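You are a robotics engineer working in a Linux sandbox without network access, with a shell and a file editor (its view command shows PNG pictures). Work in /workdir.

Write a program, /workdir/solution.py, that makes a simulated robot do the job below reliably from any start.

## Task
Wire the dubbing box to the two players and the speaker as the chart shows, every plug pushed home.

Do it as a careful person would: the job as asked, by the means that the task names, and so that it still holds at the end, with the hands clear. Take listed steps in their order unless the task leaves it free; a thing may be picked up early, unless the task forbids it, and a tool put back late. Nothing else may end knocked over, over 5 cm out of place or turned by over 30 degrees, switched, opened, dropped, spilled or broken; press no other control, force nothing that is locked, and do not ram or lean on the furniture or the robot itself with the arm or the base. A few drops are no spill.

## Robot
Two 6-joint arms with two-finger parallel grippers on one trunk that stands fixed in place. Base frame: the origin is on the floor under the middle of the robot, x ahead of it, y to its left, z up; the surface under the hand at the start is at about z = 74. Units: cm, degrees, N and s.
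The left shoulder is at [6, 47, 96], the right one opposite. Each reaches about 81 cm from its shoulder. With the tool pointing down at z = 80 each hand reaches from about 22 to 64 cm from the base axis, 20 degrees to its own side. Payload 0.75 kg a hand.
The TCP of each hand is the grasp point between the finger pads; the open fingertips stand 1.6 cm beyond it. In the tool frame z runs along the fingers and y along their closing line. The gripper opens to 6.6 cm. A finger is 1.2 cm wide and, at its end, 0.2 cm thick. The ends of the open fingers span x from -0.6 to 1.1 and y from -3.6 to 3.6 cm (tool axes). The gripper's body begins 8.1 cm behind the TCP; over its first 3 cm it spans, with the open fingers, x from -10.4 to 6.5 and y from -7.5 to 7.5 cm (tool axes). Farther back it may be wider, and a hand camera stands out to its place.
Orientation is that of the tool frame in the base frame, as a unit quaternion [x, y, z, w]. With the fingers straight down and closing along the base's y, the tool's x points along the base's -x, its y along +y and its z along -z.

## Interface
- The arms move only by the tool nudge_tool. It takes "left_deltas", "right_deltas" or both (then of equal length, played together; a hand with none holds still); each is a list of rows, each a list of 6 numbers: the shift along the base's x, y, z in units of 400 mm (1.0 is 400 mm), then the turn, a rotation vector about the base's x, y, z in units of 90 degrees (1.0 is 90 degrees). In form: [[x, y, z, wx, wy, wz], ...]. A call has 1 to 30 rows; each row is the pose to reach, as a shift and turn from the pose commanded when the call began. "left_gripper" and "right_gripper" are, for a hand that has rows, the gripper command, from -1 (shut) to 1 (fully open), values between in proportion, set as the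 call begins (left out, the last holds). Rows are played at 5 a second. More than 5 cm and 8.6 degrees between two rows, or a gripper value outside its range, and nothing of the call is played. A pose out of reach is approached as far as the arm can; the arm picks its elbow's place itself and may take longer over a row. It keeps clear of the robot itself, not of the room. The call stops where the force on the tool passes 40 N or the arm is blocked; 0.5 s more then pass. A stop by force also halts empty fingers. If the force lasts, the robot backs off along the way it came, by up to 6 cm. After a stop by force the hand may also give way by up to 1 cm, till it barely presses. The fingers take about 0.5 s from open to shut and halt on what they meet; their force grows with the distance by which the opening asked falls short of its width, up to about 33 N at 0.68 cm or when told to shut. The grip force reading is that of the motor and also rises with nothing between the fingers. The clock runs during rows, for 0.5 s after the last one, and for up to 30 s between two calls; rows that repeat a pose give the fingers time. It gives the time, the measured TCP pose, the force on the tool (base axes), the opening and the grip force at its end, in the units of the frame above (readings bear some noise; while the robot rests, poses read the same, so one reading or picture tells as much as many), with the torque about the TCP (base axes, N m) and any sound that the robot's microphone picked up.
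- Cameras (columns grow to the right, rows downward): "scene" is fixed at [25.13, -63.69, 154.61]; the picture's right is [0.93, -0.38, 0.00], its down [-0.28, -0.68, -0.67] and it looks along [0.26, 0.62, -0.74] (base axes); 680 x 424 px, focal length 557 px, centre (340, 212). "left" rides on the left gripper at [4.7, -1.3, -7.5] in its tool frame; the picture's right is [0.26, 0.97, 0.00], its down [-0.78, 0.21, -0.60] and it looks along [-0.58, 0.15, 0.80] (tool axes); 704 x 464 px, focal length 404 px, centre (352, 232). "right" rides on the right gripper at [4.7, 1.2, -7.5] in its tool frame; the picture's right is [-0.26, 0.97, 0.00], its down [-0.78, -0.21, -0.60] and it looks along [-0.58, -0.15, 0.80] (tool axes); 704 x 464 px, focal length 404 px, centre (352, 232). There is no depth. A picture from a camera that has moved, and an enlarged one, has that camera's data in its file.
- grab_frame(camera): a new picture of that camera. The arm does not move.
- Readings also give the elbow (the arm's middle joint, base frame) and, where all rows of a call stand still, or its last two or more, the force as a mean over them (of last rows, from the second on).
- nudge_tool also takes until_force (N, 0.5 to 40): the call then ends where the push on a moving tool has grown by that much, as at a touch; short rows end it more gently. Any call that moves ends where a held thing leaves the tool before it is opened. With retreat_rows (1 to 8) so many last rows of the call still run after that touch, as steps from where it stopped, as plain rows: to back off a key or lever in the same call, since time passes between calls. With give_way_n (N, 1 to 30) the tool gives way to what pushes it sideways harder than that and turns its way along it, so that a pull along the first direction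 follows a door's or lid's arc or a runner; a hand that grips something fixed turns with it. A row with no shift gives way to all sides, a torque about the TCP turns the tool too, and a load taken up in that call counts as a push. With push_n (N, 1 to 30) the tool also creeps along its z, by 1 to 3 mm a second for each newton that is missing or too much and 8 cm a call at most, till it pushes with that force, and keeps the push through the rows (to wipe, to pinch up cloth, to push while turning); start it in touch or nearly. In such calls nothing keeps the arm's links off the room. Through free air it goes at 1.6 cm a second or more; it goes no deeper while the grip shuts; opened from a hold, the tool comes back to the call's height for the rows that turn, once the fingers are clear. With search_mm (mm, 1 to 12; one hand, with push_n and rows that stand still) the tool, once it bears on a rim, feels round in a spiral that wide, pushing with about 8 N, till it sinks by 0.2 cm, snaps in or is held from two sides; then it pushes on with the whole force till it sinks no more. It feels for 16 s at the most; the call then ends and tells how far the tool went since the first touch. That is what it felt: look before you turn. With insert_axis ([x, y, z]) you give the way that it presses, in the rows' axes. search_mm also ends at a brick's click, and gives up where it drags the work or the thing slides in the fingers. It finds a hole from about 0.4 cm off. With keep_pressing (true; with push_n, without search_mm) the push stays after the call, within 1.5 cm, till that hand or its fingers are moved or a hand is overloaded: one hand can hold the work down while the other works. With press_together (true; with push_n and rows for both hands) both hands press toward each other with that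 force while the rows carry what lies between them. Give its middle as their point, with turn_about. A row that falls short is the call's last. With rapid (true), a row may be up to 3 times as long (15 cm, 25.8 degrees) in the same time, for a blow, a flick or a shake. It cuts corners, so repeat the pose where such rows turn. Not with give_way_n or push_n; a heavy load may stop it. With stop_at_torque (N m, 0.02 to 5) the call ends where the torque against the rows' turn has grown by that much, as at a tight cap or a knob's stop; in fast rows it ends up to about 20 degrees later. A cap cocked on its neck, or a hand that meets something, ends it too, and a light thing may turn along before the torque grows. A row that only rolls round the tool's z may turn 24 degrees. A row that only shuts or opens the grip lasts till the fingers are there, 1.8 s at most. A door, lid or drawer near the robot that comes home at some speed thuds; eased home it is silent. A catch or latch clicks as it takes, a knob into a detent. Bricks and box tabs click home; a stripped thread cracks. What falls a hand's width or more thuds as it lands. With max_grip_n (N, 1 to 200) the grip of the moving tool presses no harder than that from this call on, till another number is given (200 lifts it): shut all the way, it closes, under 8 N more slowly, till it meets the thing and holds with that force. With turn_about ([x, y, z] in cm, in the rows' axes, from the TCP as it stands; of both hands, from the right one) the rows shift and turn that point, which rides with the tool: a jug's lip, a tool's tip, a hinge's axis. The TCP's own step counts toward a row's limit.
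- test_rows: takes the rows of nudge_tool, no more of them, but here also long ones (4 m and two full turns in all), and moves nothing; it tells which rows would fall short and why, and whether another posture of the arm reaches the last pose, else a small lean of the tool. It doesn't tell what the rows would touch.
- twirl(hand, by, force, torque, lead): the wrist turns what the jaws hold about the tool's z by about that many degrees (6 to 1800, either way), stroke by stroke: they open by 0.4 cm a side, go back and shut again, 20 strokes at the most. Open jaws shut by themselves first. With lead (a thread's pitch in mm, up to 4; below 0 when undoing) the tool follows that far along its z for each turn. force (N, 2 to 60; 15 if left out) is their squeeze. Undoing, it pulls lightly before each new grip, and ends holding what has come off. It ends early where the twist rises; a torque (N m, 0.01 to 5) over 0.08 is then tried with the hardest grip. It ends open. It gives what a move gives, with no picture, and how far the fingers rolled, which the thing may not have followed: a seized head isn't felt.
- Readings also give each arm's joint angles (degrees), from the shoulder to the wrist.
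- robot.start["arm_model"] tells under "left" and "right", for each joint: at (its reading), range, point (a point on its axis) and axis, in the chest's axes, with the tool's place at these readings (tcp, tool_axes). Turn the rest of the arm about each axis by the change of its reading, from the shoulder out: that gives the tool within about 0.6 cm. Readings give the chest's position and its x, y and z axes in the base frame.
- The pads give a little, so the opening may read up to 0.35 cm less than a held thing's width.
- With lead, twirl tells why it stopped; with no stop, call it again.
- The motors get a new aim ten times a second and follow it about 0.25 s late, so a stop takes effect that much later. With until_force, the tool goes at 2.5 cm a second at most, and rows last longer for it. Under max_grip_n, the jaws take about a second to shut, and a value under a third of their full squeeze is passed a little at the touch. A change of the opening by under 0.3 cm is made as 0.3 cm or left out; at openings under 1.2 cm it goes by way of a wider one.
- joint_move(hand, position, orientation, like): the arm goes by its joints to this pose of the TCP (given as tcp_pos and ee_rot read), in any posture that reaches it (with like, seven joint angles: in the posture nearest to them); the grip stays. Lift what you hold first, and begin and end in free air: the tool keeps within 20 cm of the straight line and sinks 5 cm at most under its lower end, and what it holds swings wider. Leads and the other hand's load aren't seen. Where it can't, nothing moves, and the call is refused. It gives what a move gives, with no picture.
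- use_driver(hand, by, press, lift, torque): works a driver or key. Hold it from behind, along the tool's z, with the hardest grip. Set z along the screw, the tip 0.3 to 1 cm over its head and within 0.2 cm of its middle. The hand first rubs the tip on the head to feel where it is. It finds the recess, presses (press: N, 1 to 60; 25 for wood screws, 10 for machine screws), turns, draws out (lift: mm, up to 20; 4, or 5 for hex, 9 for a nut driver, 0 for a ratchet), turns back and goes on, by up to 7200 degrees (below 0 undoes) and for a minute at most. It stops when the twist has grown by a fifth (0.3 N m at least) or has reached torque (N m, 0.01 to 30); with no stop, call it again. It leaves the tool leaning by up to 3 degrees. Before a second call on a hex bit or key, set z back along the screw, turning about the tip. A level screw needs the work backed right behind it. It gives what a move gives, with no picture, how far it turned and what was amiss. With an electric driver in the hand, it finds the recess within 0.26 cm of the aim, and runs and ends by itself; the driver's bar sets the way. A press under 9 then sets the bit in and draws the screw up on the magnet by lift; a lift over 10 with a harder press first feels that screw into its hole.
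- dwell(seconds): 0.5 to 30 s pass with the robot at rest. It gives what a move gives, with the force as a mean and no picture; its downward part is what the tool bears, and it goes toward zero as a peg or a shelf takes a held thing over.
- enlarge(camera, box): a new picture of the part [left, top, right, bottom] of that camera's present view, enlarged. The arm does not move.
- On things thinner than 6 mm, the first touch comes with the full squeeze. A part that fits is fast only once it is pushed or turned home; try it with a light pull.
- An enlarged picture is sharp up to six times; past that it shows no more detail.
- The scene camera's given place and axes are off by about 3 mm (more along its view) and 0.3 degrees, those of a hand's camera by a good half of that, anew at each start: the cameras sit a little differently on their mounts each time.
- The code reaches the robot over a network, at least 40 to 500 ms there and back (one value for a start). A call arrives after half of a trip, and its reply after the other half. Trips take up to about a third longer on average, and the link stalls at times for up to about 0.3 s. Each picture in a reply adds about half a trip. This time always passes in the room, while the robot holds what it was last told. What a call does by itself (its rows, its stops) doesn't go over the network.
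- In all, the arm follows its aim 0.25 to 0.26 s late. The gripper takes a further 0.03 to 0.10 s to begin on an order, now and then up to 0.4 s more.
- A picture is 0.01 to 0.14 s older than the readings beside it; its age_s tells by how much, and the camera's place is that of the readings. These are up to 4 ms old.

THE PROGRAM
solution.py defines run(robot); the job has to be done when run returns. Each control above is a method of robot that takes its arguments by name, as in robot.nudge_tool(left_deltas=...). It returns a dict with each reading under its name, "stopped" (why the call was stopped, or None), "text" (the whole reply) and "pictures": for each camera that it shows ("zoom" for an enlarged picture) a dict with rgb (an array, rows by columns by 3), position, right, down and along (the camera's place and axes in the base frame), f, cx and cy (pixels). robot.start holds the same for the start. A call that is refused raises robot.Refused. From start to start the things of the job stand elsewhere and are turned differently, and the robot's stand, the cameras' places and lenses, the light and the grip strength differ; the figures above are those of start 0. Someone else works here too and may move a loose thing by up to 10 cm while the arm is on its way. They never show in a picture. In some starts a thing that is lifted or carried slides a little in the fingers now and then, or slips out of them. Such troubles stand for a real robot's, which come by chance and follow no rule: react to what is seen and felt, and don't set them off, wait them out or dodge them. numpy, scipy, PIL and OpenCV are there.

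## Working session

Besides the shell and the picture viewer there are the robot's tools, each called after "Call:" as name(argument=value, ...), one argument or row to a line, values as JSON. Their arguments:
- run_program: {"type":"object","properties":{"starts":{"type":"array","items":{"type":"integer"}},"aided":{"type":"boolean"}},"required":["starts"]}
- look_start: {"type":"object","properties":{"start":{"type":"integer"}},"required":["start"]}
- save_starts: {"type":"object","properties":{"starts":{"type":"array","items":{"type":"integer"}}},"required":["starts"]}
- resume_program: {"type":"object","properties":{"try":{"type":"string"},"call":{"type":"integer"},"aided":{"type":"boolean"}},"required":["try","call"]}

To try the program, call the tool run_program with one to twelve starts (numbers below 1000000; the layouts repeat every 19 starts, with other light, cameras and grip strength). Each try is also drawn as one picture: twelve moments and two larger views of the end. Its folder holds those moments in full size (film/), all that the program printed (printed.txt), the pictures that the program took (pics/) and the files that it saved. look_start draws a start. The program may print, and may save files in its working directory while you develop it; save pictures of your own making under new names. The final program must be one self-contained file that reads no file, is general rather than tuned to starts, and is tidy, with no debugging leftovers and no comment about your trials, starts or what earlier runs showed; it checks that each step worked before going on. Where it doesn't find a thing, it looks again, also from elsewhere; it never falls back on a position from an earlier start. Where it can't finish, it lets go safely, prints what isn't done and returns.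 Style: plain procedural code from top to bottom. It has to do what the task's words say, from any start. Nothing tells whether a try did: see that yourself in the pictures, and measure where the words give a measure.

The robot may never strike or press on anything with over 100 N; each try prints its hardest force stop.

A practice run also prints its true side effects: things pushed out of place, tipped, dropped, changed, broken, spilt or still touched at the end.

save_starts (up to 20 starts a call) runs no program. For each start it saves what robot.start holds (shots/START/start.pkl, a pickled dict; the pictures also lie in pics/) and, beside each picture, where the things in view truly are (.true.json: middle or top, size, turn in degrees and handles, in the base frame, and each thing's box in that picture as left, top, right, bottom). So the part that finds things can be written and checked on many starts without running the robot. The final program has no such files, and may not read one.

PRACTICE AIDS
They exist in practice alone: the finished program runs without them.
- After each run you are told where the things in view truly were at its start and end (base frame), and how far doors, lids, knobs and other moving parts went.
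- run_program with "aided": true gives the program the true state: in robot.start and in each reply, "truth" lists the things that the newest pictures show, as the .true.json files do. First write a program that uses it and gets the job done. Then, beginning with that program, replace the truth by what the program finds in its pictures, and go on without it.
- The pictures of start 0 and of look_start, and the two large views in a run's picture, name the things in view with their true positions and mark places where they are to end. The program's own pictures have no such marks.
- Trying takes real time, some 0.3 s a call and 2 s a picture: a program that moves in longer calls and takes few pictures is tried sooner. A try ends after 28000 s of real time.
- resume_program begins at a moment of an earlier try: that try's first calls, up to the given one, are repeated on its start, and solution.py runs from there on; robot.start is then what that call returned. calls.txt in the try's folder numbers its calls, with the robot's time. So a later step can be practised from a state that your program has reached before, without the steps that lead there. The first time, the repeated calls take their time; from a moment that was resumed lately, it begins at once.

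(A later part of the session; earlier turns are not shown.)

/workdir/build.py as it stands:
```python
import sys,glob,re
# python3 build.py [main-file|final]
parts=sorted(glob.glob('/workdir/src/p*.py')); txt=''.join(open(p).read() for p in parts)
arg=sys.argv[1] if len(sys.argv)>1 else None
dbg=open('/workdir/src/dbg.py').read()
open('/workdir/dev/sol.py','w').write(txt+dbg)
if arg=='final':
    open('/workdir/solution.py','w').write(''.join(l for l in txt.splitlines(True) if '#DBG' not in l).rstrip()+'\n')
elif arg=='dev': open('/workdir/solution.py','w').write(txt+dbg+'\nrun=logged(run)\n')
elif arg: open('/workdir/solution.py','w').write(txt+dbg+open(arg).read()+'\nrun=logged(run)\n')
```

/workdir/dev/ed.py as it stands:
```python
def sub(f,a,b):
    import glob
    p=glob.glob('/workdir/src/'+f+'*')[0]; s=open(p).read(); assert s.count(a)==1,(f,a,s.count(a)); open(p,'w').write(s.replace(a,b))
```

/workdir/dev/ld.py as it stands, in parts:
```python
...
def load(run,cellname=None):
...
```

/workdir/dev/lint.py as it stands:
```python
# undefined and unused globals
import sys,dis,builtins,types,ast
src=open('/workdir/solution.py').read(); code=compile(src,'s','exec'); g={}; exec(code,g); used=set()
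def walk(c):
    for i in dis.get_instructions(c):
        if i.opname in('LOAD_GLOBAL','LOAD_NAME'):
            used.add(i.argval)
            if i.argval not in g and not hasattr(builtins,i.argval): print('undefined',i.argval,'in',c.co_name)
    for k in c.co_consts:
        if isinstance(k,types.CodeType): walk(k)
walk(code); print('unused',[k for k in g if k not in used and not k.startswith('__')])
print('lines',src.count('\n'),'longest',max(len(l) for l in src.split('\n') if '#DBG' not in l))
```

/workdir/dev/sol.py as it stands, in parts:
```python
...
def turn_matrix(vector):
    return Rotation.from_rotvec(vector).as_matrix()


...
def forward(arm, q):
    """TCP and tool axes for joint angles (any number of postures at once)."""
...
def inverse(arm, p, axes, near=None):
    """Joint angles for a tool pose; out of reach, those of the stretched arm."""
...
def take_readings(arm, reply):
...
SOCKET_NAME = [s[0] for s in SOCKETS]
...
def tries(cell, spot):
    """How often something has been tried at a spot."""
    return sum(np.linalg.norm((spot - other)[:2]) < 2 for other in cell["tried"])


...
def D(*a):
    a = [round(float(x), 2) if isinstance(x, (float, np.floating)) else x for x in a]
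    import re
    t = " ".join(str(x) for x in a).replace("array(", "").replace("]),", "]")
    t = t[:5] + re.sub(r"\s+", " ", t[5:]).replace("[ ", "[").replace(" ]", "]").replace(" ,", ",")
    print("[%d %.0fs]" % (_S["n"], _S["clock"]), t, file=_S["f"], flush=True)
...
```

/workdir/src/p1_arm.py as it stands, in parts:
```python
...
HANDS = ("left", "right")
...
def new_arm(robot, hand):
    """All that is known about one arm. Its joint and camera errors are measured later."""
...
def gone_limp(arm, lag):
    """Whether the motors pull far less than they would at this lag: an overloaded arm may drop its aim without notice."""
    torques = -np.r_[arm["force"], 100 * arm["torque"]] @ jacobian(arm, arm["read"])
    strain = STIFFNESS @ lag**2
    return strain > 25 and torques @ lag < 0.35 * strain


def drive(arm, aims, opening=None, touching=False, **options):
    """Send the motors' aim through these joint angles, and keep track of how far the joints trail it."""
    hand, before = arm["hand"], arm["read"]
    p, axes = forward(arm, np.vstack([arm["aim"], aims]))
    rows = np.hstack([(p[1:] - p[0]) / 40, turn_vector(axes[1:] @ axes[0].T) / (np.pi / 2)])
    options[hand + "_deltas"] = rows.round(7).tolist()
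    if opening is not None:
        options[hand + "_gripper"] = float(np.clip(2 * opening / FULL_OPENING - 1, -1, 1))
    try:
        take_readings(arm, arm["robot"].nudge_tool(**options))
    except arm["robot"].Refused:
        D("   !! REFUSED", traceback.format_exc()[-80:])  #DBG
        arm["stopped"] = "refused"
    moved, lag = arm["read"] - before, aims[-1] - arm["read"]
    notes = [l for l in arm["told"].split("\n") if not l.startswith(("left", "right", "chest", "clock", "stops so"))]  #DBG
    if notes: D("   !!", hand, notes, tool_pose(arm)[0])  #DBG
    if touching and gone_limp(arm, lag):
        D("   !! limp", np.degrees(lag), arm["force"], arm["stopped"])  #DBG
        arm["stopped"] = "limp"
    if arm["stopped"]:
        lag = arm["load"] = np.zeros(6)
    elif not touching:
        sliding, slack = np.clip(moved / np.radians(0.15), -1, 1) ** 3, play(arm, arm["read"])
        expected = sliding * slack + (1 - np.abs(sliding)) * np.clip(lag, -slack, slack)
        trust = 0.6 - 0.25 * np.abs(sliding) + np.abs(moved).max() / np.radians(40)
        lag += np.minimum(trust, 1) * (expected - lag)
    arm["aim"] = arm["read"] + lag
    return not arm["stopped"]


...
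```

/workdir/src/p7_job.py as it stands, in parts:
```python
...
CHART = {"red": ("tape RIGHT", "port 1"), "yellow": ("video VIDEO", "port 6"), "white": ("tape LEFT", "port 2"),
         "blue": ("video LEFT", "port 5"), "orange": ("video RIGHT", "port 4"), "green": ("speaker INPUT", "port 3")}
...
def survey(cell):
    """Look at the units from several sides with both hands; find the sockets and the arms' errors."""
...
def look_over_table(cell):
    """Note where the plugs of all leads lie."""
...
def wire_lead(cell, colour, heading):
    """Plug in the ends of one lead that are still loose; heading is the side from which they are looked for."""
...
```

```bash
cd /workdir && grep -c "held thing left" runs/022*/dbg.txt runs/019*/dbg.txt; grep -h -B3 "held thing left" runs/022_start1{00,02,07,10,11}/dbg.txt | cut -c1-170 | head -70
```

```text
runs/022_start100/dbg.txt:1
runs/022_start102/dbg.txt:0
runs/022_start105/dbg.txt:56
runs/022_start106/dbg.txt:0
runs/022_start107/dbg.txt:0
runs/022_start110/dbg.txt:0
runs/022_start111/dbg.txt:0
runs/022_start113/dbg.txt:0
runs/019_start14/dbg.txt:0
runs/019_start17/dbg.txt:0
runs/019_start2/dbg.txt:3
runs/019_start3/dbg.txt:0
runs/019_start4/dbg.txt:0
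runs/019_start9/dbg.txt:0
[410 648s]   can't plug 0.36 False
[410 648s]   lay at [36.45 14. 60. 0.] cost 1.4
[410 648s]   carry [35. -5. 104.] [31. 6. 99.] [36. 13. 80.]
[411 651s]    !! left ['heard: thud', 'stopped in row 9 (left hand): the held thing left the tool; the commanded pose is now the measured one'] [35.19 -5.13 97.79]
```

```bash
cd /workdir && cat > dev/e8.py <<'EOF'

def run(robot):
    cell = {"arms": {hand: new_arm(robot, hand) for hand in HANDS}, "table": 74.0, "views": [], "plugged": {},
            "wiring": {colour: [SOCKET_NAME.index(name) for name in names] for colour, names in CHART.items()},
            "last seen": {colour: [] for colour in CHART}}
    survey(cell)
    look_over_table(cell)
    cell["wiring"]["green"] = [5]
    for colour in ("red", "green"):
        wire_lead(cell, colour, 0.0)
    D("END", cell["plugged"])
EOF
python3 build.py dev/e8.py && python3 dev/lint.py | head
```

```text
unused ['KEEP', 'LOAD', 'START']
lines 1817 longest 228
```

Call:
run_program(
  starts=[105,106,100,4,113],
  aided=true,
)

```text
start 105: the program ran to its end; ended at 553 s after 333 calls; force stops 1, the hardest at 40 N; side effects: none; picture: runs/023_start105/film.png
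truly, at the start (base frame, cm): green lead middle [28.6, 5.8, 74.3]; green plug middle [26.5, 27.2, 74.6], turned 2.0 degrees; green plug middle [30.5, 27.2, 74.6], turned 2.0 degrees; white lead middle [41.2, -30.1, 74.3]; white plug middle [36.9, -16.7, 74.6], turned 9.0 degrees; white plug middle [40.9, -16.2, 74.6], turned 9.0 degrees; red lead middle [44.3, -37.7, 75.1]; red plug middle [44.2, -28.2, 74.7], turned -16.0 degrees; red plug middle [48.0, -29.1, 74.6], turned -12.0 degrees; yellow lead middle [36.6, -45.9, 74.4]; yellow plug middle [34.4, -36.3, 74.9], turned 8.0 degrees; yellow plug middle [38.7, -36.5, 74.6], turned -5.0 degrees; blue lead middle [43.2, 10.8, 74.3]; blue plug middle [42.3, 25.1, 74.6], turned -7.0 degrees; blue plug middle [46.3, 24.7, 74.6], turned -7.0 degrees; orange lead middle [34.3, 12.9, 74.4]
truly, at the end (base frame, cm): green lead middle [26.7, -11.8, 62.2]; green plug middle [54.9, -16.5, 78.2], turned -90.0 degrees; white lead middle [41.4, -30.2, 74.4]; white plug middle [36.3, -16.8, 74.6], turned 16.0 degrees; white plug middle [42.1, -16.3, 74.6], turned 4.0 degrees; red lead middle [51.5, -0.8, 76.9]; red plug middle [55.0, -8.5, 78.2], turned -90.0 degrees; red plug middle [55.0, -0.6, 78.2], turned 91.0 degrees; yellow lead middle [36.6, -45.9, 74.4]; yellow plug middle [34.4, -36.3, 74.9], turned 8.0 degrees; yellow plug middle [38.7, -36.5, 74.7], turned -5.0 degrees; blue lead middle [43.2, 10.8, 74.3]; blue plug middle [42.4, 25.1, 74.7], turned -7.0 degrees; blue plug middle [46.4, 24.7, 74.7], turned -7.0 degrees; orange lead middle [34.2, 12.8, 74.3]; orange plug middle [33.9, 32.0, 74.7], turned -4.0 degrees

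start 106: the program ran to its end; ended at 531 s after 321 calls; force stops 0; side effects: none; picture: runs/023_start106/film.png
truly, at the start (base frame, cm): green lead middle [31.4, 4.9, 74.3]; green plug middle [27.5, 26.1, 74.6], turned 6.0 degrees; green plug middle [31.5, 26.4, 74.6], turned 6.0 degrees; white lead middle [39.5, -25.7, 74.4]; white plug middle [30.3, -15.1, 74.6], turned 32.0 degrees; white plug middle [33.9, -13.1, 75.0], turned 35.0 degrees; red lead middle [47.1, -21.4, 74.7]; red plug middle [46.6, -11.9, 74.6], turned -12.0 degrees; red plug middle [50.5, -12.7, 74.6], turned -11.0 degrees; yellow lead middle [46.1, -29.1, 74.4]; yellow plug middle [41.9, -20.3, 74.7], turned 17.0 degrees; yellow plug middle [46.1, -19.4, 74.7], turned 17.0 degrees; blue lead middle [44.8, 11.2, 74.3]; blue plug middle [47.3, 25.1, 74.7], turned -21.0 degrees; blue plug middle [51.1, 24.1, 74.6], turned -15.0 degrees; orange lead middle [46.1, 18.7, 74.4]
truly, at the end (base frame, cm): green lead middle [36.4, 1.8, 74.9]; green plug middle [27.3, 26.1, 74.7], turned -15.0 degrees; green plug middle [54.9, -11.4, 78.2], turned -91.0 degrees; white lead middle [39.6, -25.5, 74.4]; white plug middle [30.3, -15.0, 74.7], turned 32.0 degrees; white plug middle [35.2, -11.9, 74.7], turned 20.0 degrees; red lead middle [48.9, 3.8, 76.5]; red plug middle [55.0, -3.4, 78.2], turned -89.0 degrees; red plug middle [55.0, 4.5, 78.2], turned -91.0 degrees; yellow lead middle [46.1, -29.1, 74.5]; yellow plug middle [41.9, -20.3, 74.7], turned 17.0 degrees; yellow plug middle [46.0, -19.4, 74.7], turned 13.0 degrees; blue lead middle [44.8, 11.2, 74.3]; blue plug middle [47.3, 25.1, 74.7], turned -21.0 degrees; blue plug middle [51.1, 24.1, 74.7], turned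 -15.0 degrees; orange lead middle [46.1, 18.7, 74.4]

start 100: the program ran to its end; ended at 880 s after 449 calls; force stops 1, the hardest at 40 N; side effects: none; picture: runs/023_start100/film.png
truly, at the start (base frame, cm): green lead middle [31.0, 16.4, 74.3]; green plug middle [24.1, 36.8, 74.6], turned 14.0 degrees; green plug middle [28.0, 37.7, 74.6], turned 14.0 degrees; white lead middle [23.8, -19.2, 74.3]; white plug middle [26.1, -5.5, 74.6], turned -16.0 degrees; white plug middle [29.9, -6.6, 74.6], turned -16.0 degrees; red lead middle [42.9, -15.7, 74.4]; red plug middle [42.9, -6.1, 74.8], turned -7.0 degrees; red plug middle [47.0, -7.1, 74.6], turned -13.0 degrees; yellow lead middle [47.5, -23.2, 74.5]; yellow plug middle [43.2, -13.6, 74.7], turned 21.0 degrees; yellow plug middle [48.7, -14.0, 74.6], turned 6.0 degrees; blue lead middle [40.9, 17.2, 74.4]; blue plug middle [40.5, 31.4, 74.6], turned -6.0 degrees; blue plug middle [44.6, 31.0, 74.6], turned -6.0 degrees; orange lead middle [34.6, 9.0, 74.3]
truly, at the end (base frame, cm): green lead middle [39.1, 7.8, 75.6]; green plug middle [55.0, -6.6, 78.2], turned -90.0 degrees; green plug middle [37.3, 14.7, 74.7], turned -9.0 degrees; white lead middle [23.8, -19.2, 74.3]; white plug middle [26.1, -5.5, 74.7], turned -16.0 degrees; white plug middle [30.0, -6.6, 74.7], turned -16.0 degrees; red lead middle [46.9, 7.0, 76.1]; red plug middle [55.0, 1.4, 78.2], turned -90.0 degrees; yellow lead middle [42.7, -18.0, 74.5]; yellow plug middle [46.4, -9.4, 74.7], turned 158.0 degrees; yellow plug middle [50.4, -13.3, 74.7], turned 119.0 degrees; blue lead middle [41.0, 16.9, 74.3]; orange lead middle [34.5, 9.4, 74.3]; orange plug middle [29.0, 27.4, 74.7], turned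 16.0 degrees; orange plug middle [35.1, 28.8, 74.7], turned -180.0 degrees; dubbing box middle [64.6, -8.6, 78.5], turned -90.0 degrees

start 4: the program ran to its end; ended at 677 s after 356 calls; force stops 0; side effects: none; picture: runs/023_start4/film.png
truly, at the start (base frame, cm): green lead middle [36.5, 5.5, 74.3]; green plug middle [31.4, 26.4, 74.6], turned 10.0 degrees; green plug middle [35.4, 27.0, 74.6], turned 10.0 degrees; white lead middle [35.8, -49.3, 74.3]; white plug middle [32.1, -35.9, 74.6], turned 8.0 degrees; white plug middle [36.2, -35.4, 74.6], turned 8.0 degrees; red lead middle [46.9, -40.1, 74.5]; red plug middle [48.0, -30.5, 74.8], turned -13.0 degrees; red plug middle [51.7, -32.0, 74.6], turned -22.0 degrees; yellow lead middle [37.4, -35.1, 74.9]; yellow plug middle [36.0, -25.4, 74.6], turned -5.0 degrees; yellow plug middle [40.0, -25.8, 74.6], turned -5.0 degrees; blue lead middle [49.6, 17.4, 74.3]; blue plug middle [46.8, 31.4, 74.6], turned 4.0 degrees; blue plug middle [50.8, 31.7, 74.6], turned 4.0 degrees; orange lead middle [46.9, -0.4, 74.3]
truly, at the end (base frame, cm): green lead middle [32.0, -11.3, 62.1]; green plug middle [59.9, -16.5, 78.2], turned 91.0 degrees; white lead middle [35.8, -49.3, 74.3]; white plug middle [32.1, -35.9, 74.6], turned 8.0 degrees; white plug middle [36.2, -35.4, 74.7], turned 8.0 degrees; red lead middle [48.8, -6.7, 74.8]; red plug middle [42.6, -12.5, 75.0], turned 102.0 degrees; red plug middle [41.4, -2.0, 74.7], turned -161.0 degrees; yellow lead middle [37.4, -35.2, 75.0]; yellow plug middle [36.0, -25.4, 74.6], turned -5.0 degrees; yellow plug middle [40.0, -25.8, 74.7], turned -5.0 degrees; blue lead middle [49.6, 17.4, 74.3]; blue plug middle [46.8,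 31.4, 74.6], turned 4.0 degrees; blue plug middle [50.8, 31.7, 74.6], turned 4.0 degrees; orange lead middle [47.0, -0.4, 74.3]; orange plug middle [44.5, 18.6, 74.7], turned 3.0 degrees

start 113: the program ran to its end; ended at 1064 s after 613 calls; force stops 1, the hardest at 40 N; side effects: none; picture: runs/023_start113/film.png
truly, at the start (base frame, cm): green lead middle [22.0, 2.1, 71.7]; green plug middle [23.4, 22.7, 74.6], turned -14.0 degrees; green plug middle [27.6, 22.0, 74.6], turned -10.0 degrees; white lead middle [23.6, -44.2, 74.3]; white plug middle [25.3, -30.4, 74.6], turned -14.0 degrees; white plug middle [29.2, -31.4, 74.6], turned -14.0 degrees; red lead middle [48.9, -26.6, 74.5]; red plug middle [42.3, -19.7, 74.8], turned 37.0 degrees; red plug middle [45.8, -17.7, 74.6], turned 29.0 degrees; yellow lead middle [36.7, -31.9, 74.4]; yellow plug middle [31.1, -23.8, 74.8], turned 31.0 degrees; yellow plug middle [35.2, -22.3, 74.6], turned 19.0 degrees; blue lead middle [46.2, 14.4, 74.3]; blue plug middle [44.9, 28.6, 74.6], turned -2.0 degrees; orange lead middle [35.3, 12.2, 74.3]; orange plug middle [35.2, 31.3, 74.6], turned -4.0 degrees
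truly, at the end (base frame, cm): green lead middle [30.1, -2.1, 75.0]; green plug middle [24.9, 4.4, 74.7], turned -69.0 degrees; green plug middle [37.5, -9.8, 74.7], turned -175.0 degrees; white lead middle [23.6, -44.2, 74.3]; white plug middle [25.3, -30.4, 74.6], turned -14.0 degrees; white plug middle [29.2, -31.4, 74.6], turned -14.0 degrees; red lead middle [50.5, -4.3, 78.9]; red plug middle [55.0, -0.6, 78.2], turned -89.0 degrees; red plug middle [55.0, -8.4, 78.2], turned -90.0 degrees; yellow lead middle [36.7, -31.9, 74.4]; yellow plug middle [31.1, -23.8, 74.8], turned 31.0 degrees; yellow plug middle [35.2, -22.3, 74.6], turned 19.0 degrees; blue lead middle [46.2, 14.4, 74.3]; blue plug middle [44.9, 28.6, 74.6], turned -2.0 degrees; orange lead middle [35.3, 12.1, 74.3]; orange plug middle [35.3, 31.3, 74.7], turned -4.0 degrees
```

```bash
cd /workdir; grep -v "hover\|clutter\|  way" runs/023_start4/dbg.txt | cut -c1-165 | head -120
```

```text
[28 39s] survey True table 74.32 [5 2 2 5 4 4 4 4 5 3 2 2] [55.78 19.93 2.73 60.94 2.11 0.22 61.03 -18.13 0.31 59.37 -42.57 -10.57] 1.0
[33 46s] overview {'red': 2, 'yellow': 2, 'white': 2, 'blue': 2, 'orange': 2, 'green': 2}
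[35 48s]  found red 1 [([51.9, -31.6, 74.8] 67, 1.0), ([48.1, -30.3, 74.8] 68, 1.0), ([51., -33.2, 74.8] -127, 0.62)] [[48.0, -30.5, 74.8], [51.7, -32.0, 74.6]]
[37 52s]   close 0.0 [([51.83, -31.58, 74.72] 68, 1.0), ([48.03, -30.21, 74.96] 70, 0.89)] [[48.0, -30.5, 74.8], [51.7, -32.0, 74.6]]
[37 52s]  PLAN red right direct port 1 [25. 0. 0.] 1.44
[39 55s]   pick refit [-0. 0. 0.] h 0.4 pitch 0.02 1.0 1.0
[41 57s]   down [0.06 0.08 0.01] -0.04 [-7.9 -2.4 5.2]
[44 60s]   held [-0.03 0.07 1.21] lean 24.98 skew 0.01 match 0.92 open 1.17
[44 60s]   stray [0.05 0. 0. 0. 0.]
[44 60s]   carry [51. -33. 112.] [46. -8. 112.] [54. -8. 81.]
[45 67s]    !! limp [0.01 -2.4 3.97 0.86 -3.43 1.22] [-8.8 -8.9 -6.1] None
[46 68s]   lay at [42.17 -14. 90. 0.] cost 1.76
[46 68s]   carry [47. -9. 112.] [42. -23. 112.] [42. -15. 79.]
[47 75s]    !! limp [0.81 0.84 0.46 -0.98 -2.36 -0.45] [1.3 0.3 3.2] None
[48 76s]   carry [42. -15. 112.] [48. -40. 112.] [52. -32. 79.]
[56 94s]  found red 1 [([51.6, -31.1, 74.8] 58, 1.0), ([47.1, -45.5, 74.8] 178, 1.0)] [[46.9, -45.7, 74.7], [51.4, -31.4, 74.7]]
[58 97s]   close 0.0 [([51.52, -31.01, 74.68] 59, 1.0)] [[46.9, -45.7, 74.7], [51.4, -31.4, 74.7]]
[58 97s]  PLAN red right direct port 1 [25. 0. 0.] 1.44
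[60 100s]   pick refit [0. -0.04 0.07] h 0.43 pitch 0.0 1.0 1.0
[62 102s]   down [0.16 0.12 -0.02] -0.05 [-8.8 -2. 6.]
[65 105s]   held [-0.22 0.06 1.28] lean 23.84 skew -0.01 match 0.88 open 1.17
[65 105s]   stray [0.11 0. 0. 0. 0.01]
[65 105s]   carry [51. -32. 112.] [46. -8. 112.] [54. -8. 81.]
[66 112s]    !! limp [-0.69 -2.47 4.4 1.54 -3.2 -0.08] [0.8 1.2 3.2] None
[67 114s]   lay at [42.17 -14. 90. 0.] cost 1.74
[67 114s]   carry [47. -7. 112.] [42. -23. 112.] [42. -15. 79.]
[77 134s]  found red 2 [([41.7, -14.5, 74.6] 104, 1.0), ([43.2, -26.4, 74.7] -156, 0.99), ([44.8, -25.9, 74.9] 7, 0.61)] [[43.0, -26.7, 74.8], [41.5, -14.7, 74.6]]
[79 138s]   close 0.0 [([41.56, -14.37, 74.79] 105, 1.0)] [[43.0, -26.7, 74.8], [41.5, -14.7, 74.6]]
[79 138s]  PLAN red right direct port 1 [25. 0. 0.] 1.34
[81 140s]   pick refit [-0.02 0.05 -0.1] h 0.36 pitch 0.03 1.0 1.0
[84 144s]   down [0.1 0.33 -0.02] -0.03 [-1.6 -3.5 13.4]
[87 147s]   held [-0.11 0.07 1.3] lean 25.47 skew 0.01 match 0.88 open 1.17
[87 147s]   stray [0.04 0. 0.09 0. 0.]
[87 147s]   carry [42. -16. 112.] [46. -8. 112.] [54. -8. 81.]
[88 154s]    !! limp [-0.21 -2.72 4.32 1.18 -3.52 0.35] [-6.3 -7.6 -4.2] None
[89 155s]   lay at [42.17 -14. 90. 0.] cost 1.34
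[89 155s]   carry [46. -8. 112.] [42. -23. 112.] [42. -15. 79.]
[97 173s]  found red 1 [([41.5, -14.5, 74.6] 119, 0.99), ([44.6, -21., 74.7] -170, 0.98)] [[44.3, -21.2, 74.8], [41.3, -14.7, 74.7]]
[99 178s]   close 0.0 [([41.28, -14.43, 74.8] 120, 1.0)] [[44.3, -21.2, 74.8], [41.3, -14.7, 74.7]]
[99 178s]  PLAN red right direct port 1 [25. 0. 0.] 1.35
[101 180s]   pick refit [0. 0.04 -0.07] h 0.42 pitch 0.02 1.0 1.0
[103 183s]   down [-0.1 -0.11 0.01] 0.04 [-1.2 0.1 3.]
[106 186s]   held [0.2 0.07 1.13] lean 25.2 skew 0.0 match 0.96 open 1.14
[106 186s]   stray [0.05 0. 0.06 0. 0.01]
[106 186s]   carry [42. -16. 112.] [47. -8. 112.] [55. -8. 81.]
[107 193s]    !! limp [-0.41 -3.89 6.87 1.79 -5.23 0.19] [-8.8 -10.7 -7.2] None
[108 194s]   lay at [42.17 -10. 90. 0.] cost 1.52
[108 194s]   carry [46. -9. 112.] [42. -18. 112.] [42. -10. 79.]
[115 210s]  found red 1 [([45.1, -17.8, 74.8] -153, 1.0), ([42.2, -9.4, 74.8] 111, 0.99), ([46.8, -17.2, 74.9] 9, 0.62)] [[44.9, -18.1, 74.8], [42.1, -9.6, 74.7]]
[117 215s]   close 0.0 [([42.06, -9.36, 74.91] 111, 1.0)] [[44.9, -18.1, 74.8], [42.1, -9.6, 74.7]]
[117 215s]  PLAN red right direct port 1 [25. 0. 0.] 1.31
[119 217s]   pick refit [-0.03 0.09 -0.2] h 0.39 pitch 0.03 0.99 1.0
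[123 222s]   down [-0.18 -0.04 -0.26] 0.32 [-2.2 -1.7 6.2]
[126 225s]   held [0.19 0.05 1.5] lean 26.5 skew 0.01 match 0.96 open 1.14
[126 225s]   stray [0.14 0. 0.14 0. 0.1]
[126 225s]   carry [43. -11. 112.] [46. -8. 112.] [54. -8. 81.]
[127 232s]    !! limp [-0.37 -5.25 8.57 1.45 -5.88 0.94] [8.8 8.3 4.3] None
[128 233s]   lay at [42.17 -10. 90. 0.] cost 1.41
[128 233s]   carry [47. -7. 112.] [42. -19. 112.] [42. -10. 79.]
[129 240s]    !! limp [0.77 1.69 -0.52 -1.03 -2.61 0.04] [1.8 -0.7 3.2] None
[130 241s]   carry [41. -12. 112.] [45. -17. 112.] [42. -10. 79.]
[138 259s]  found red 1 [([47.4, -16.9, 74.9] -134, 1.0), ([42., -9.4, 74.8] 114, 0.98)] [[47.2, -17.2, 74.8], [41.9, -9.7, 74.7]]
[140 264s]   close 0.0 [([41.86, -9.4, 74.85] 114, 1.0)] [[47.2, -17.2, 74.8], [41.9, -9.7, 74.7]]
[140 264s]  PLAN red right direct port 1 [25. 0. 0.] 1.32
[142 266s]   pick refit [0.01 -0.04 0.1] h 0.63 pitch 0.05 1.0 1.0
[144 269s]   down [-0.03 -0.05 -0.08] 0.08 [-5.6 -3.8 4.3]
[147 272s]   held [-0.03 0.06 1.31] lean 23.24 skew 0.0 match 0.92 open 1.17
[147 272s]   stray [0.04 0. 0.15 0. 0.04]
[147 272s]   carry [42. -11. 112.] [46. -8. 112.] [54. -8. 81.]
[148 279s]    !! limp [-0.35 -4.92 9.43 1.56 -6.72 0.76] [-8. -7.6 -5.3] None
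[149 280s]   lay at [42.17 -2. 90. 0.] cost 1.21
[149 280s]   carry [47. -8. 112.] [42. -11. 112.] [42. -3. 79.]
[156 296s]  found red 1 [([42., -2., 74.7] 118, 0.98), ([45.1, -10., 74.7] -177, 0.98)] [[44.9, -10.3, 74.7], [41.9, -2.3, 74.6]]
[158 302s]   close 0.0 [([41.76, -1.96, 74.81] 118, 1.0)] [[44.9, -10.3, 74.7], [41.9, -2.3, 74.6]]
[158 302s]  PLAN red right direct port 1 [25. 0. 0.] 1.34
[160 304s]   pick refit [-0.03 0.05 -0.12] h 0.36 pitch 0.02 1.0 1.0
[164 309s]   down [-0.35 0.2 -0.17] 0.31 [-6. -4.6 9.8]
[167 312s]   held [0.3 0.04 1.45] lean 24.34 skew -0.02 match 1.0 open 1.17
[167 312s]   stray [0.06 0. 0.16 0. 0.09]
[167 312s]   carry [42. -3. 112.] [47. -8. 112.] [55. -8. 81.]
[168 319s]    !! limp [-0.22 -5.47 8.39 1.22 -5.95 0.68] [9.6 9.6 5.6] None
[169 320s]   lay at [42.17 -2. 90. 0.] cost 1.14
[169 320s]   carry [47. -7. 112.] [42. -10. 112.] [42. -2. 79.]
[170 327s]    !! limp [0.85 2.43 -2.85 -2.97 -1.73 1.88] [-6. -6.4 2.5] None
[171 328s]   carry [41. -3. 112.] [46. -9. 112.] [42. -2. 79.]
[179 346s]  found red 1 [([41.4, -2.2, 74.8] 122, 0.98), ([46.8, -13.6, 74.5] -132, 0.94)] [[46.1, -13.7, 74.7], [41.2, -2.5, 74.7]]
[181 352s]   close 0.0 [([41.09, -2.2, 74.89] 122, 1.0)] [[46.1, -13.7, 74.7], [41.2, -2.5, 74.7]]
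[181 352s]  PLAN red right direct port 1 [25. 0. 0.] 1.35
[183 354s]   pick refit [-0. 0.04 -0.08] h 0.5 pitch 0.01 1.0 1.0
[185 357s]    !! limp [0.3 1.61 -1.16 -0.31 0.34 0.17] [-6.8 -8.2 6.2] None
[185 357s]   bad grip 2.34
[188 364s]  found red 1 [([46.4, -13.5, 74.7] -127, 1.0), ([41.3, -2.2, 74.7] 123, 0.98)] [[46.1, -13.7, 74.7], [41.2, -2.5, 74.7]]
[190 370s]   close 0.0 [([41.06, -2.17, 74.83] 123, 1.0)] [[46.1, -13.7, 74.7], [41.2, -2.5, 74.7]]
[190 370s]  PLAN red right direct port 1 [25. 0. 0.] 9.35
[192 372s]   pick refit [-0.03 0.1 -0.24] h 0.27 pitch 0.04 1.0 1.0
[195 376s]   down [-0.29 0.02 -0.25] 0.35 [-8.8 -7.6 7.7]
[198 379s]   held [-0.16 0. 1.85] lean 24.04 skew -0.03 match 0.92 open 1.14
[198 379s]   stray [0.05 0. 0.15 0. 0.06]
[198 379s]   carry [42. -4. 112.] [46. -8. 112.] [54. -8. 81.]
[199 386s]    !! limp [-0.59 -6.05 9.7 2. -6.77 0.28] [8.9 8. 3.3] None
[200 387s]   lay at [42.17 -2. 90. 0.] cost 1.14
[200 387s]   carry [46. -7. 112.] [42. -11. 112.] [42. -3. 80.]
[209 406s]  found red 2 [([41.2, -2., 74.7] 109, 0.98), ([42.8, -12.4, 74.9] -163, 0.98)] [[42.7, -12.7, 75.1], [41.1, -2.2, 74.7]]
[210 413s]    !! limp [-0.8 -1.11 3.79 0.99 -5.04 -0.82] [0.4 0.3 3.3] None
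[214 421s]  found red 2 [([42.8, -12.4, 75.] -163, 0.98), ([41.3, -2., 74.6] 109, 0.98)] [[42.7, -12.7, 75.1], [41.1, -2.2, 74.7]]
[215 428s]    !! limp [-0.38 -1.28 4.03 0.69 -5.45 -0.9] [2.2 3.6 2.4] None
[219 437s]  found red 2 [([41.3, -1.9, 74.7] 109, 0.98)] [[42.7, -12.7, 75.1], [41.1, -2.2, 74.7]]
[221 442s]   close 0.0 [([41.04, -1.9, 74.88] 109, 1.0)] [[42.7, -12.7, 75.1], [41.1, -2.2, 74.7]]
[221 442s]  PLAN red right direct port 1 [25. 0. 0.] 9.35
[223 444s]   pick refit [-0.01 0.04 -0.1] h 0.46 pitch 0.02 1.0 1.0
[226 448s]   down [-0.16 -0.2 -0.16] 0.22 [-0.9 -0.6 3.1]
[229 451s]   held [0.16 0.06 1.34] lean 26.41 skew 0.0 match 0.96 open 1.14
[229 451s]   stray [0.02 0. 0.22 0. 0.02]
[231 453s]   held [0.16 0.06 1.33] lean 26.78 skew 0.0 match 0.96 open 1.14
[231 453s]   stray [0.01 0. 0.22 0. 0.14]
[231 453s]   CAUGHT
Traceback (most recent call last):
  File "solution.py", line 1797, in g
    try: return fn(cell, *a)
                ~~^^^^^^^^^^
```

```bash
cd /workdir && grep -A14 Traceback runs/023_start4/dbg.txt | tail -5; cat dev/calls.py; python3 dev/calls.py 023_start4 195 202
```

```text
  File "solution.py", line 1312, in pick_up
    return lift_clear(cell, arm, plug)
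  File "solution.py", line 1325, in lift_clear
    cell["tried"] += [plug["middle"]] * (tries(cell, plug["middle"]) == 0)
                     ~~~~~~~~~~~~~~~~~^~~~~~~~~~~~~~~~~~~~~~~~~~~~~~~~~~~~
import sys; sys.path.insert(0,'/workdir/dev')
from sol import *
st,log=pickle.load(open('/workdir/runs/%s/log.pkl'%sys.argv[1],'rb'))
for n,name,kw,e in log:
    if int(sys.argv[2])<=n<=int(sys.argv[3]) and name=='nudge_tool':
        h='left' if 'left_deltas' in kw else 'right'; r=np.array(kw[h+'_deltas']); print(n,h[0],len(r),(r[-1]*[40,40,40,90,90,90]).round(1),e[h+'_tcp_pos'],'F',e[h+'_force'],'o',e[h+'_opening'],np.array(e[h+'_joint angles']).round().astype(int))
195 r 5 [ 0.1 -0.1 -1.4  0.1 -0.  -0.1] [41.27, -3.26, 76.05] F [-8.8, -7.6, 7.7] o 2.29 [  42   56    0   63   30   62 -104]
196 r 2 [0. 0. 0. 0. 0. 0.] [41.27, -3.24, 76.04] F [-10.3, -9.6, 7.8] o 1.14 [  42   56    0   63   30   62 -104]
197 r 6 [ 0.5 -0.6  5.4  0.6 -0.4 -0.3] [41.71, -4.02, 79.64] F [3.8, 3.7, -4.2] o 1.14 [  41   52    0   63   29   66 -103]
199 r 30 [   3.1   -3.7   32.4    8.3   13.5 -108.2] [46.04, -7.11, 112.36] F [8.9, 8.0, 3.3] o 1.2 [47 26  0 46 -6 79 27]
200 r 2 [0. 0. 0. 0. 0. 0.] [46.01, -7.13, 112.4] F [11.9, 11.7, 6.9] o 1.14 [47 25  0 47 -6 79 27]
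201 r 30 [ -4.4   4.2 -33.6 -11.1  -5.7  78.2] [41.04, -3.88, 79.92] F [-6.0, -5.0, 2.6] o 1.2 [ 44  43   0  78  26  48 -72]
202 r 2 [0. 0. 0. 0. 0. 0.] [41.05, -3.85, 79.91] F [-7.2, -6.9, 2.1] o 1.14 [ 44  43   0  78  26  48 -72]
```

```bash
cd /workdir && cat > dev/cmd.py <<'EOF'
import sys; sys.path.insert(0,'/workdir/dev')
from sol import *
import types
st,log=pickle.load(open('/workdir/runs/%s/log.pkl'%sys.argv[1],'rb'))
rb=types.SimpleNamespace(start=st); arms={h:new_arm(rb,h) for h in HANDS}
cmd={h:(np.array(st[h+'_tcp_pos']),Rotation.from_quat(st[h+'_ee_rot']).as_matrix()) for h in HANDS}
for n,name,kw,e in log:
    if name=='nudge_tool':
        h='left' if 'left_deltas' in kw else 'right'; r=np.array(kw[h+'_deltas'])[-1]
        p,a=cmd[h]; cmd[h]=(p+40*r[:3],turn_matrix(r[3:]*np.pi/2)@a); arm=arms[h]; take_readings(arm,e)
        if e['stopped']: cmd[h]=forward(arm,arm['read'])
        if int(sys.argv[2])<=n<=int(sys.argv[3]):
            print(n,h[0],len(kw[h+'_deltas']),'lag',np.degrees(inverse(arm,*cmd[h],arm['read'])-arm['read']),cmd[h][0]-e[h+'_tcp_pos'],'q',np.degrees(arm['read']).round(),e[h+'_force'])
EOF
python3 dev/cmd.py 023_start4 36 50;python3 dev/cmd.py 023_start4 189 202
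```

```text
36 r 14 lag [ 0.32  0.28  0.28 -1.47 -0.9   0.98] [ 0.12 -0.15 -0.35] q [ 18.  47.  76.   0.  60. -59.] [1.6, 0.3, 3.2]
38 r 8 lag [ 0.29 -1.21  0.16 -0.94 -1.58  0.78] [ 0.64 -0.09  0.85] q [  9.  45.  91.  38.  38. -97.] [8.6, 2.0, -5.3]
40 r 3 lag [ 0.8   0.18 -0.54 -0.77 -1.76  0.77] [0.63 0.34 0.02] q [  9.  47.  90.  38.  38. -98.] [-7.1, -1.6, 3.6]
41 r 5 lag [ 0.81  0.22 -0.44 -0.52 -1.96  0.61] [ 0.62  0.34 -0.05] q [   9.   49.   89.   39.   37. -100.] [-7.9, -2.4, 5.2]
42 r 2 lag [ 0.75  0.11 -0.31 -0.96 -1.89  0.66] [ 0.53  0.22 -0.05] q [   9.   49.   89.   40.   36. -100.] [-6.0, -1.4, 4.4]
43 r 6 lag [ 0.27 -1.24  0.18 -1.5  -1.29  1.76] [ 0.49 -0.18  0.8 ] q [  8.  43.  90.  37.  40. -96.] [7.4, 1.3, -5.0]
45 r 30 lag [ 0.07  0.41 -1.58 -0.13  0.79  0.74] [0.08 0.1  0.54] q [46. 34. 41. -9. 76. 35.] [-8.8, -8.9, -6.1]
46 r 2 lag [ 0.09  0.15 -1.   -0.05  0.6   0.34] [-0.03  0.06  0.42] q [46. 34. 41. -9. 76. 35.] [-9.8, -10.1, -6.9]
47 r 30 lag [ 0.69  0.4   0.08 -0.88 -1.52  0.51] [ 0.05  0.24 -0.44] q [ 32.  42.  88.  34.  45. -88.] [1.3, 0.3, 3.2]
48 r 2 lag [ 0.68  0.07  0.01 -1.24 -1.46  1.02] [ 0.15  0.22 -0.18] q [ 32.  42.  88.  34.  45. -89.] [-1.6, -0.4, 1.8]
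49 r 30 lag [ 0.98 -0.01  0.31 -0.86 -1.36  0.47] [ 0.14  0.42 -0.26] q [  1.  23.  81.  28.  72. -82.] [1.2, -0.5, 3.9]
50 r 10 lag [ 0.8  -0.18 -0.15 -1.26 -1.61  1.05] [0.41 0.25 0.11] q [ 10.  46.  89.  37.  39. -95.] [-3.0, -1.3, 1.4]
189 r 24 lag [ 0.22 -0.46  0.99 -1.38 -1.66  0.44] [ 0.34  0.01 -0.07] q [ 51.  66.  39.   0.  79. -80.] [0.1, 1.7, 3.1]
191 r 6 lag [ 0.43 -2.1   0.94 -0.75 -2.05  0.21] [0.48 0.52 1.47] q [  42.   64.   52.   28.   64. -101.] [10.7, 9.7, -5.3]
193 r 3 lag [ 0.58 -0.21 -0.15 -0.3  -2.02 -0.17] [0.32 0.73 0.21] q [  42.   65.   52.   29.   63. -103.] [-9.4, -7.9, 3.4]
194 r 3 lag [ 0.04 -0.38  0.   -0.47 -1.8   0.07] [0.67 0.29 0.28] q [  42.   66.   52.   30.   63. -104.] [-9.7, -8.8, 2.6]
195 r 5 lag [ 0.11 -0.05  0.12 -0.76 -2.31 -0.01] [ 0.68  0.23 -0.15] q [  42.   67.   51.   30.   62. -104.] [-8.8, -7.6, 7.7]
196 r 2 lag [ 0.1  -0.09  0.18 -0.75 -2.32 -0.04] [ 0.68  0.21 -0.14] q [  42.   67.   51.   30.   63. -104.] [-10.3, -9.6, 7.8]
197 r 6 lag [ 0.15 -2.27  0.78 -0.83 -1.99  0.58] [0.76 0.36 1.67] q [  41.   63.   52.   29.   66. -103.] [3.8, 3.7, -4.2]
199 r 30 lag [ 0.17 -1.31 -0.27 -0.03  0.46  0.23] [-0.45 -0.25  1.38] q [47. 37. 35. -6. 79. 27.] [8.9, 8.0, 3.3]
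200 r 2 lag [ 0.17 -0.9  -0.96 -0.03  1.05  0.06] [-0.42 -0.23  1.34] q [47. 36. 36. -6. 78. 27.] [11.9, 11.7, 6.9]
201 r 30 lag [ 0.86  0.13 -0.98 -1.75 -0.82  1.54] [0.2  0.67 0.27] q [ 44.  55.  67.  27.  48. -72.] [-6.0, -5.0, 2.6]
202 r 2 lag [ 0.8   0.09 -0.9  -1.59 -0.79  1.38] [0.19 0.64 0.28] q [ 44.  55.  67.  26.  48. -72.] [-7.2, -6.9, 2.1]
```

```bash
cd /workdir && PYTHONPATH=dev python3 - <<'EOF'
from ed import *
sub('p1', '''    if touching and gone_limp(arm, lag):''', '''    if arm["load"].any() and gone_limp(arm, lag):''')
sub('p5_c', '''    cell["tried"] += [plug["middle"]] * (tries(cell, plug["middle"]) == 0)
''', '''    if tries(cell, plug["middle"]) == 0:
        cell["tried"].append(plug["middle"])
''')
EOF
grep -c limp runs/023*/dbg.txt; grep "push\|HOME\|sleeve\|pressed\|!!\|inspect" runs/023_start105/dbg.txt | cut -c1-150
```

```text
runs/023_start100/dbg.txt:15
runs/023_start105/dbg.txt:8
runs/023_start106/dbg.txt:9
runs/023_start113/dbg.txt:22
runs/023_start4/dbg.txt:20
[70 120s]    !! limp [0.21 -2.5 3.58 0.41 -2.91 1.57] [-6.7 -10.4 -6.2] None
[91 165s]    !! limp [0.01 -3.04 5.15 0.96 -4.2 1.47] [-7.4 -9.9 -7.4] None
[111 206s]    !! limp [-1.16 -1.19 4. 1.11 -2.91 0.73] [0.9 1.7 2.2] None
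[149 267s]     push 5.0 [0.09 -0.01 -0.04] [-15.02 -8.46 3.5] 1.16 [0. 0.] [-0. -0. 0.]
[150 268s]     push 8.0 [0.17 -0.01 -0.02] [-21.03 -11.25 2.5] 1.16 [0.09 0.34] [-1. -0. 1.]
[151 270s]     push 11.0 [0.21 -0.01 -0.04] [-25.13 -13.04 3.5] 1.16 [0.16 0.46] [-1. -0. 1.]
[152 271s]     push 14.0 [0.38 0.03 -0.02] [-28.73 -13.53 3.1] 1.16 [0.28 0.77] [-2. -0. 2.]
[153 272s]     push 17.0 [0.42 0.03 -0.03] [-31.43 -12.83 3.3] 1.16 [0.02 0.97] [-2. -0. 2.]
[154 274s]     push 20.0 [0.45 0.04 -0.05] [-29.72 -9.13 3.5] 1.16 [-0.25 1.19] [-3. -0. 2.]
[156 276s]   HOME right red 3 0 False [1.24 0.13 0.02]
[160 281s]   inspect port 1 False empty [6 7] gap 0.2 match 1.0 rim 0.99 [-0.07 0.1 0.07] [1. 0.03 -0.01]
[165 287s]   sleeve r [0.23 0.12 0.2] 0.52 0.15
[167 289s]     push 9.0 [0.01 0.12 -0.12] [-20.12 -9.76 4.8] 0.52 [0. 0.] [-0. 0. 0.]
[168 290s]     push 12.0 [0.03 0.16 -0.12] [-25.78 -11.38 4.2] 0.5 [-0.96 0.93] [-1. 0. 1.]
[169 292s]    !! right ['heard: snap'] [51.88 -7.92 78.63]
[169 292s]     push 15.0 [0.14 0.15 -0.08] [-27.05 -10.44 1.7] 0.5 [-2.21 1.87] [-1. 1. 1.]
[170 293s]     push 15.0 [0.26 0.1 -0.05] [-32.11 -12.38 3.6] 0.5 [-3. 2.51] [-2. 1. 2.]
[173 295s]   pressed True 0.52
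[213 351s]     push 5.0 [0.04 0. 0.03] [-15.44 -10.54 4.2] 1.16 [0. 0.] [-0. -0. 0.]
[214 352s]     push 8.0 [0.34 -0.03 0.02] [-17.13 -8.23 3.3] 1.16 [-0.01 -0.26] [-0. -0. 1.]
[215 354s]     push 8.0 [0.49 0.01 -0.02] [-23.25 -13.11 5.2] 1.16 [0.26 -0.39] [-1. -0. 1.]
[216 355s]     push 11.0 [0.52 0.01 -0.05] [-22.54 -10.51 6.] 1.16 [0.21 -0.22] [-1. -0. 2.]
[217 356s]     push 14.0 [0.57 0.01 -0.07] [-32.07 -17.58 7.6] 1.16 [0.17 0.19] [-1. -0. 2.]
[218 358s]    !! right ['stopped in row 3 (right hand): the force on the tool passed its limit at 40 N (the readings are from after the stop); the com
[218 358s]    !! limp [-5.51 0.05 -0.69 -1.86 -2.02 0.32] [2.7 1.8 3.6] stopped in row 3 (right hand): the force on the tool passed its limit at 40 N 
[218 358s]     push 17.0 [0.72 0. -0.09] [2.71 1.79 3.6] 1.16 [0.07 0.74] [-2. -0. 2.]
[219 359s]   HOME right red 2 1 False [1.16 0.08 -0.22]
[223 364s]   inspect tape RIGHT False empty [] gap 0.45 match 0.96 rim 1.0 [-0.26 0.13 -0.1] [1. 0.01 0.06]
[228 371s]   sleeve r [-0.05 0.12 0.02] 0.6 0.45
[230 373s]     push 9.0 [-0.01 0.04 -0.08] [-13.79 -4.75 4.4] 0.6 [0. 0.] [0. -0. 0.]
[231 374s]     push 12.0 [-0.01 0.04 -0.09] [-17.07 -3.79 3.4] 0.6 [-0.29 0.64] [0. -0. 0.]
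[232 375s]     push 15.0 [0.07 0.04 -0.05] [-16.3 0.3 1.9] 0.6 [-0.63 1.36] [-0. -1. 1.]
[233 377s]     push 18.0 [0.09 0.05 -0.05] [-26.69 -10.01 2.5] 0.6 [-0.93 1.77] [-0. -1. 1.]
[234 378s]    !! right ['heard: snap'] [52.03 -0.27 78.86]
[234 378s]     push 21.0 [0.37 -0.06 0.1] [-28.78 -9.57 1.5] 0.6 [-1.34 2.15] [-1. -2. 2.]
[235 379s]     push 21.0 [0.49 -0.08 0.1] [-31.32 -11.73 1.1] 0.6 [-0.89 1.35] [-1. -2. 2.]
[238 382s]   pressed True 0.62
[253 412s]    !! limp [-0.52 -1.99 2.18 1.06 -0.9 -0.43] [-3.2 5.7 -10.3] None
[255 420s]    !! limp [0.71 1.52 -0.93 -1.58 0.02 1.3] [-0.3 -1.8 3.4] None
[270 449s]    !! limp [-0.87 -1.35 1.17 1.08 -1.55 -0.61] [-7.5 12.2 3.1] None
[272 457s]    !! limp [2.34 0.98 1.46 -1.55 -2.7 1.51] [0.5 -2.4 3.6] None
[274 460s]    !! left ['heard: thud, thud'] [27.08 22.09 83.71]
[323 539s]     push 5.0 [0.03 -0. 0.] [-16.52 -6.86 3.6] 1.16 [0. 0.] [-0. 0. 0.]
[324 541s]     push 8.0 [0.18 0.02 0.04] [-18.72 -6.66 3.2] 1.16 [0.02 -0.03] [-0. 0. 0.]
[325 542s]     push 11.0 [0.25 -0. 0.04] [-19.61 -5.45 5.8] 1.16 [-0.13 -0.37] [-1. 1. 1.]
[326 543s]     push 14.0 [0.27 -0.01 0.03] [-25.82 -8.14 4.1] 1.16 [-0.12 -0.71] [-1. 1. 1.]
[327 545s]     push 17.0 [0.32 -0.02 0.02] [-29.22 -8.23 4.3] 1.16 [-0.05 -0.97] [-1. 1. 2.]
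[328 546s]    !! right ['heard: snap'] [54.53 -15.96 79.45]
[328 546s]     push 20.0 [0.64 -0.02 -0.02] [-28.12 -8.53 2.9] 1.16 [0.12 -1.15] [-2. 1. 2.]
[329 547s]     push 20.0 [0.75 0.01 -0.01] [-30.62 -7.73 4.8] 1.16 [0.27 -1.02] [-2. 1. 3.]
[331 549s]   HOME right green 5 0 True [1.37 0.12 -0.06]
```

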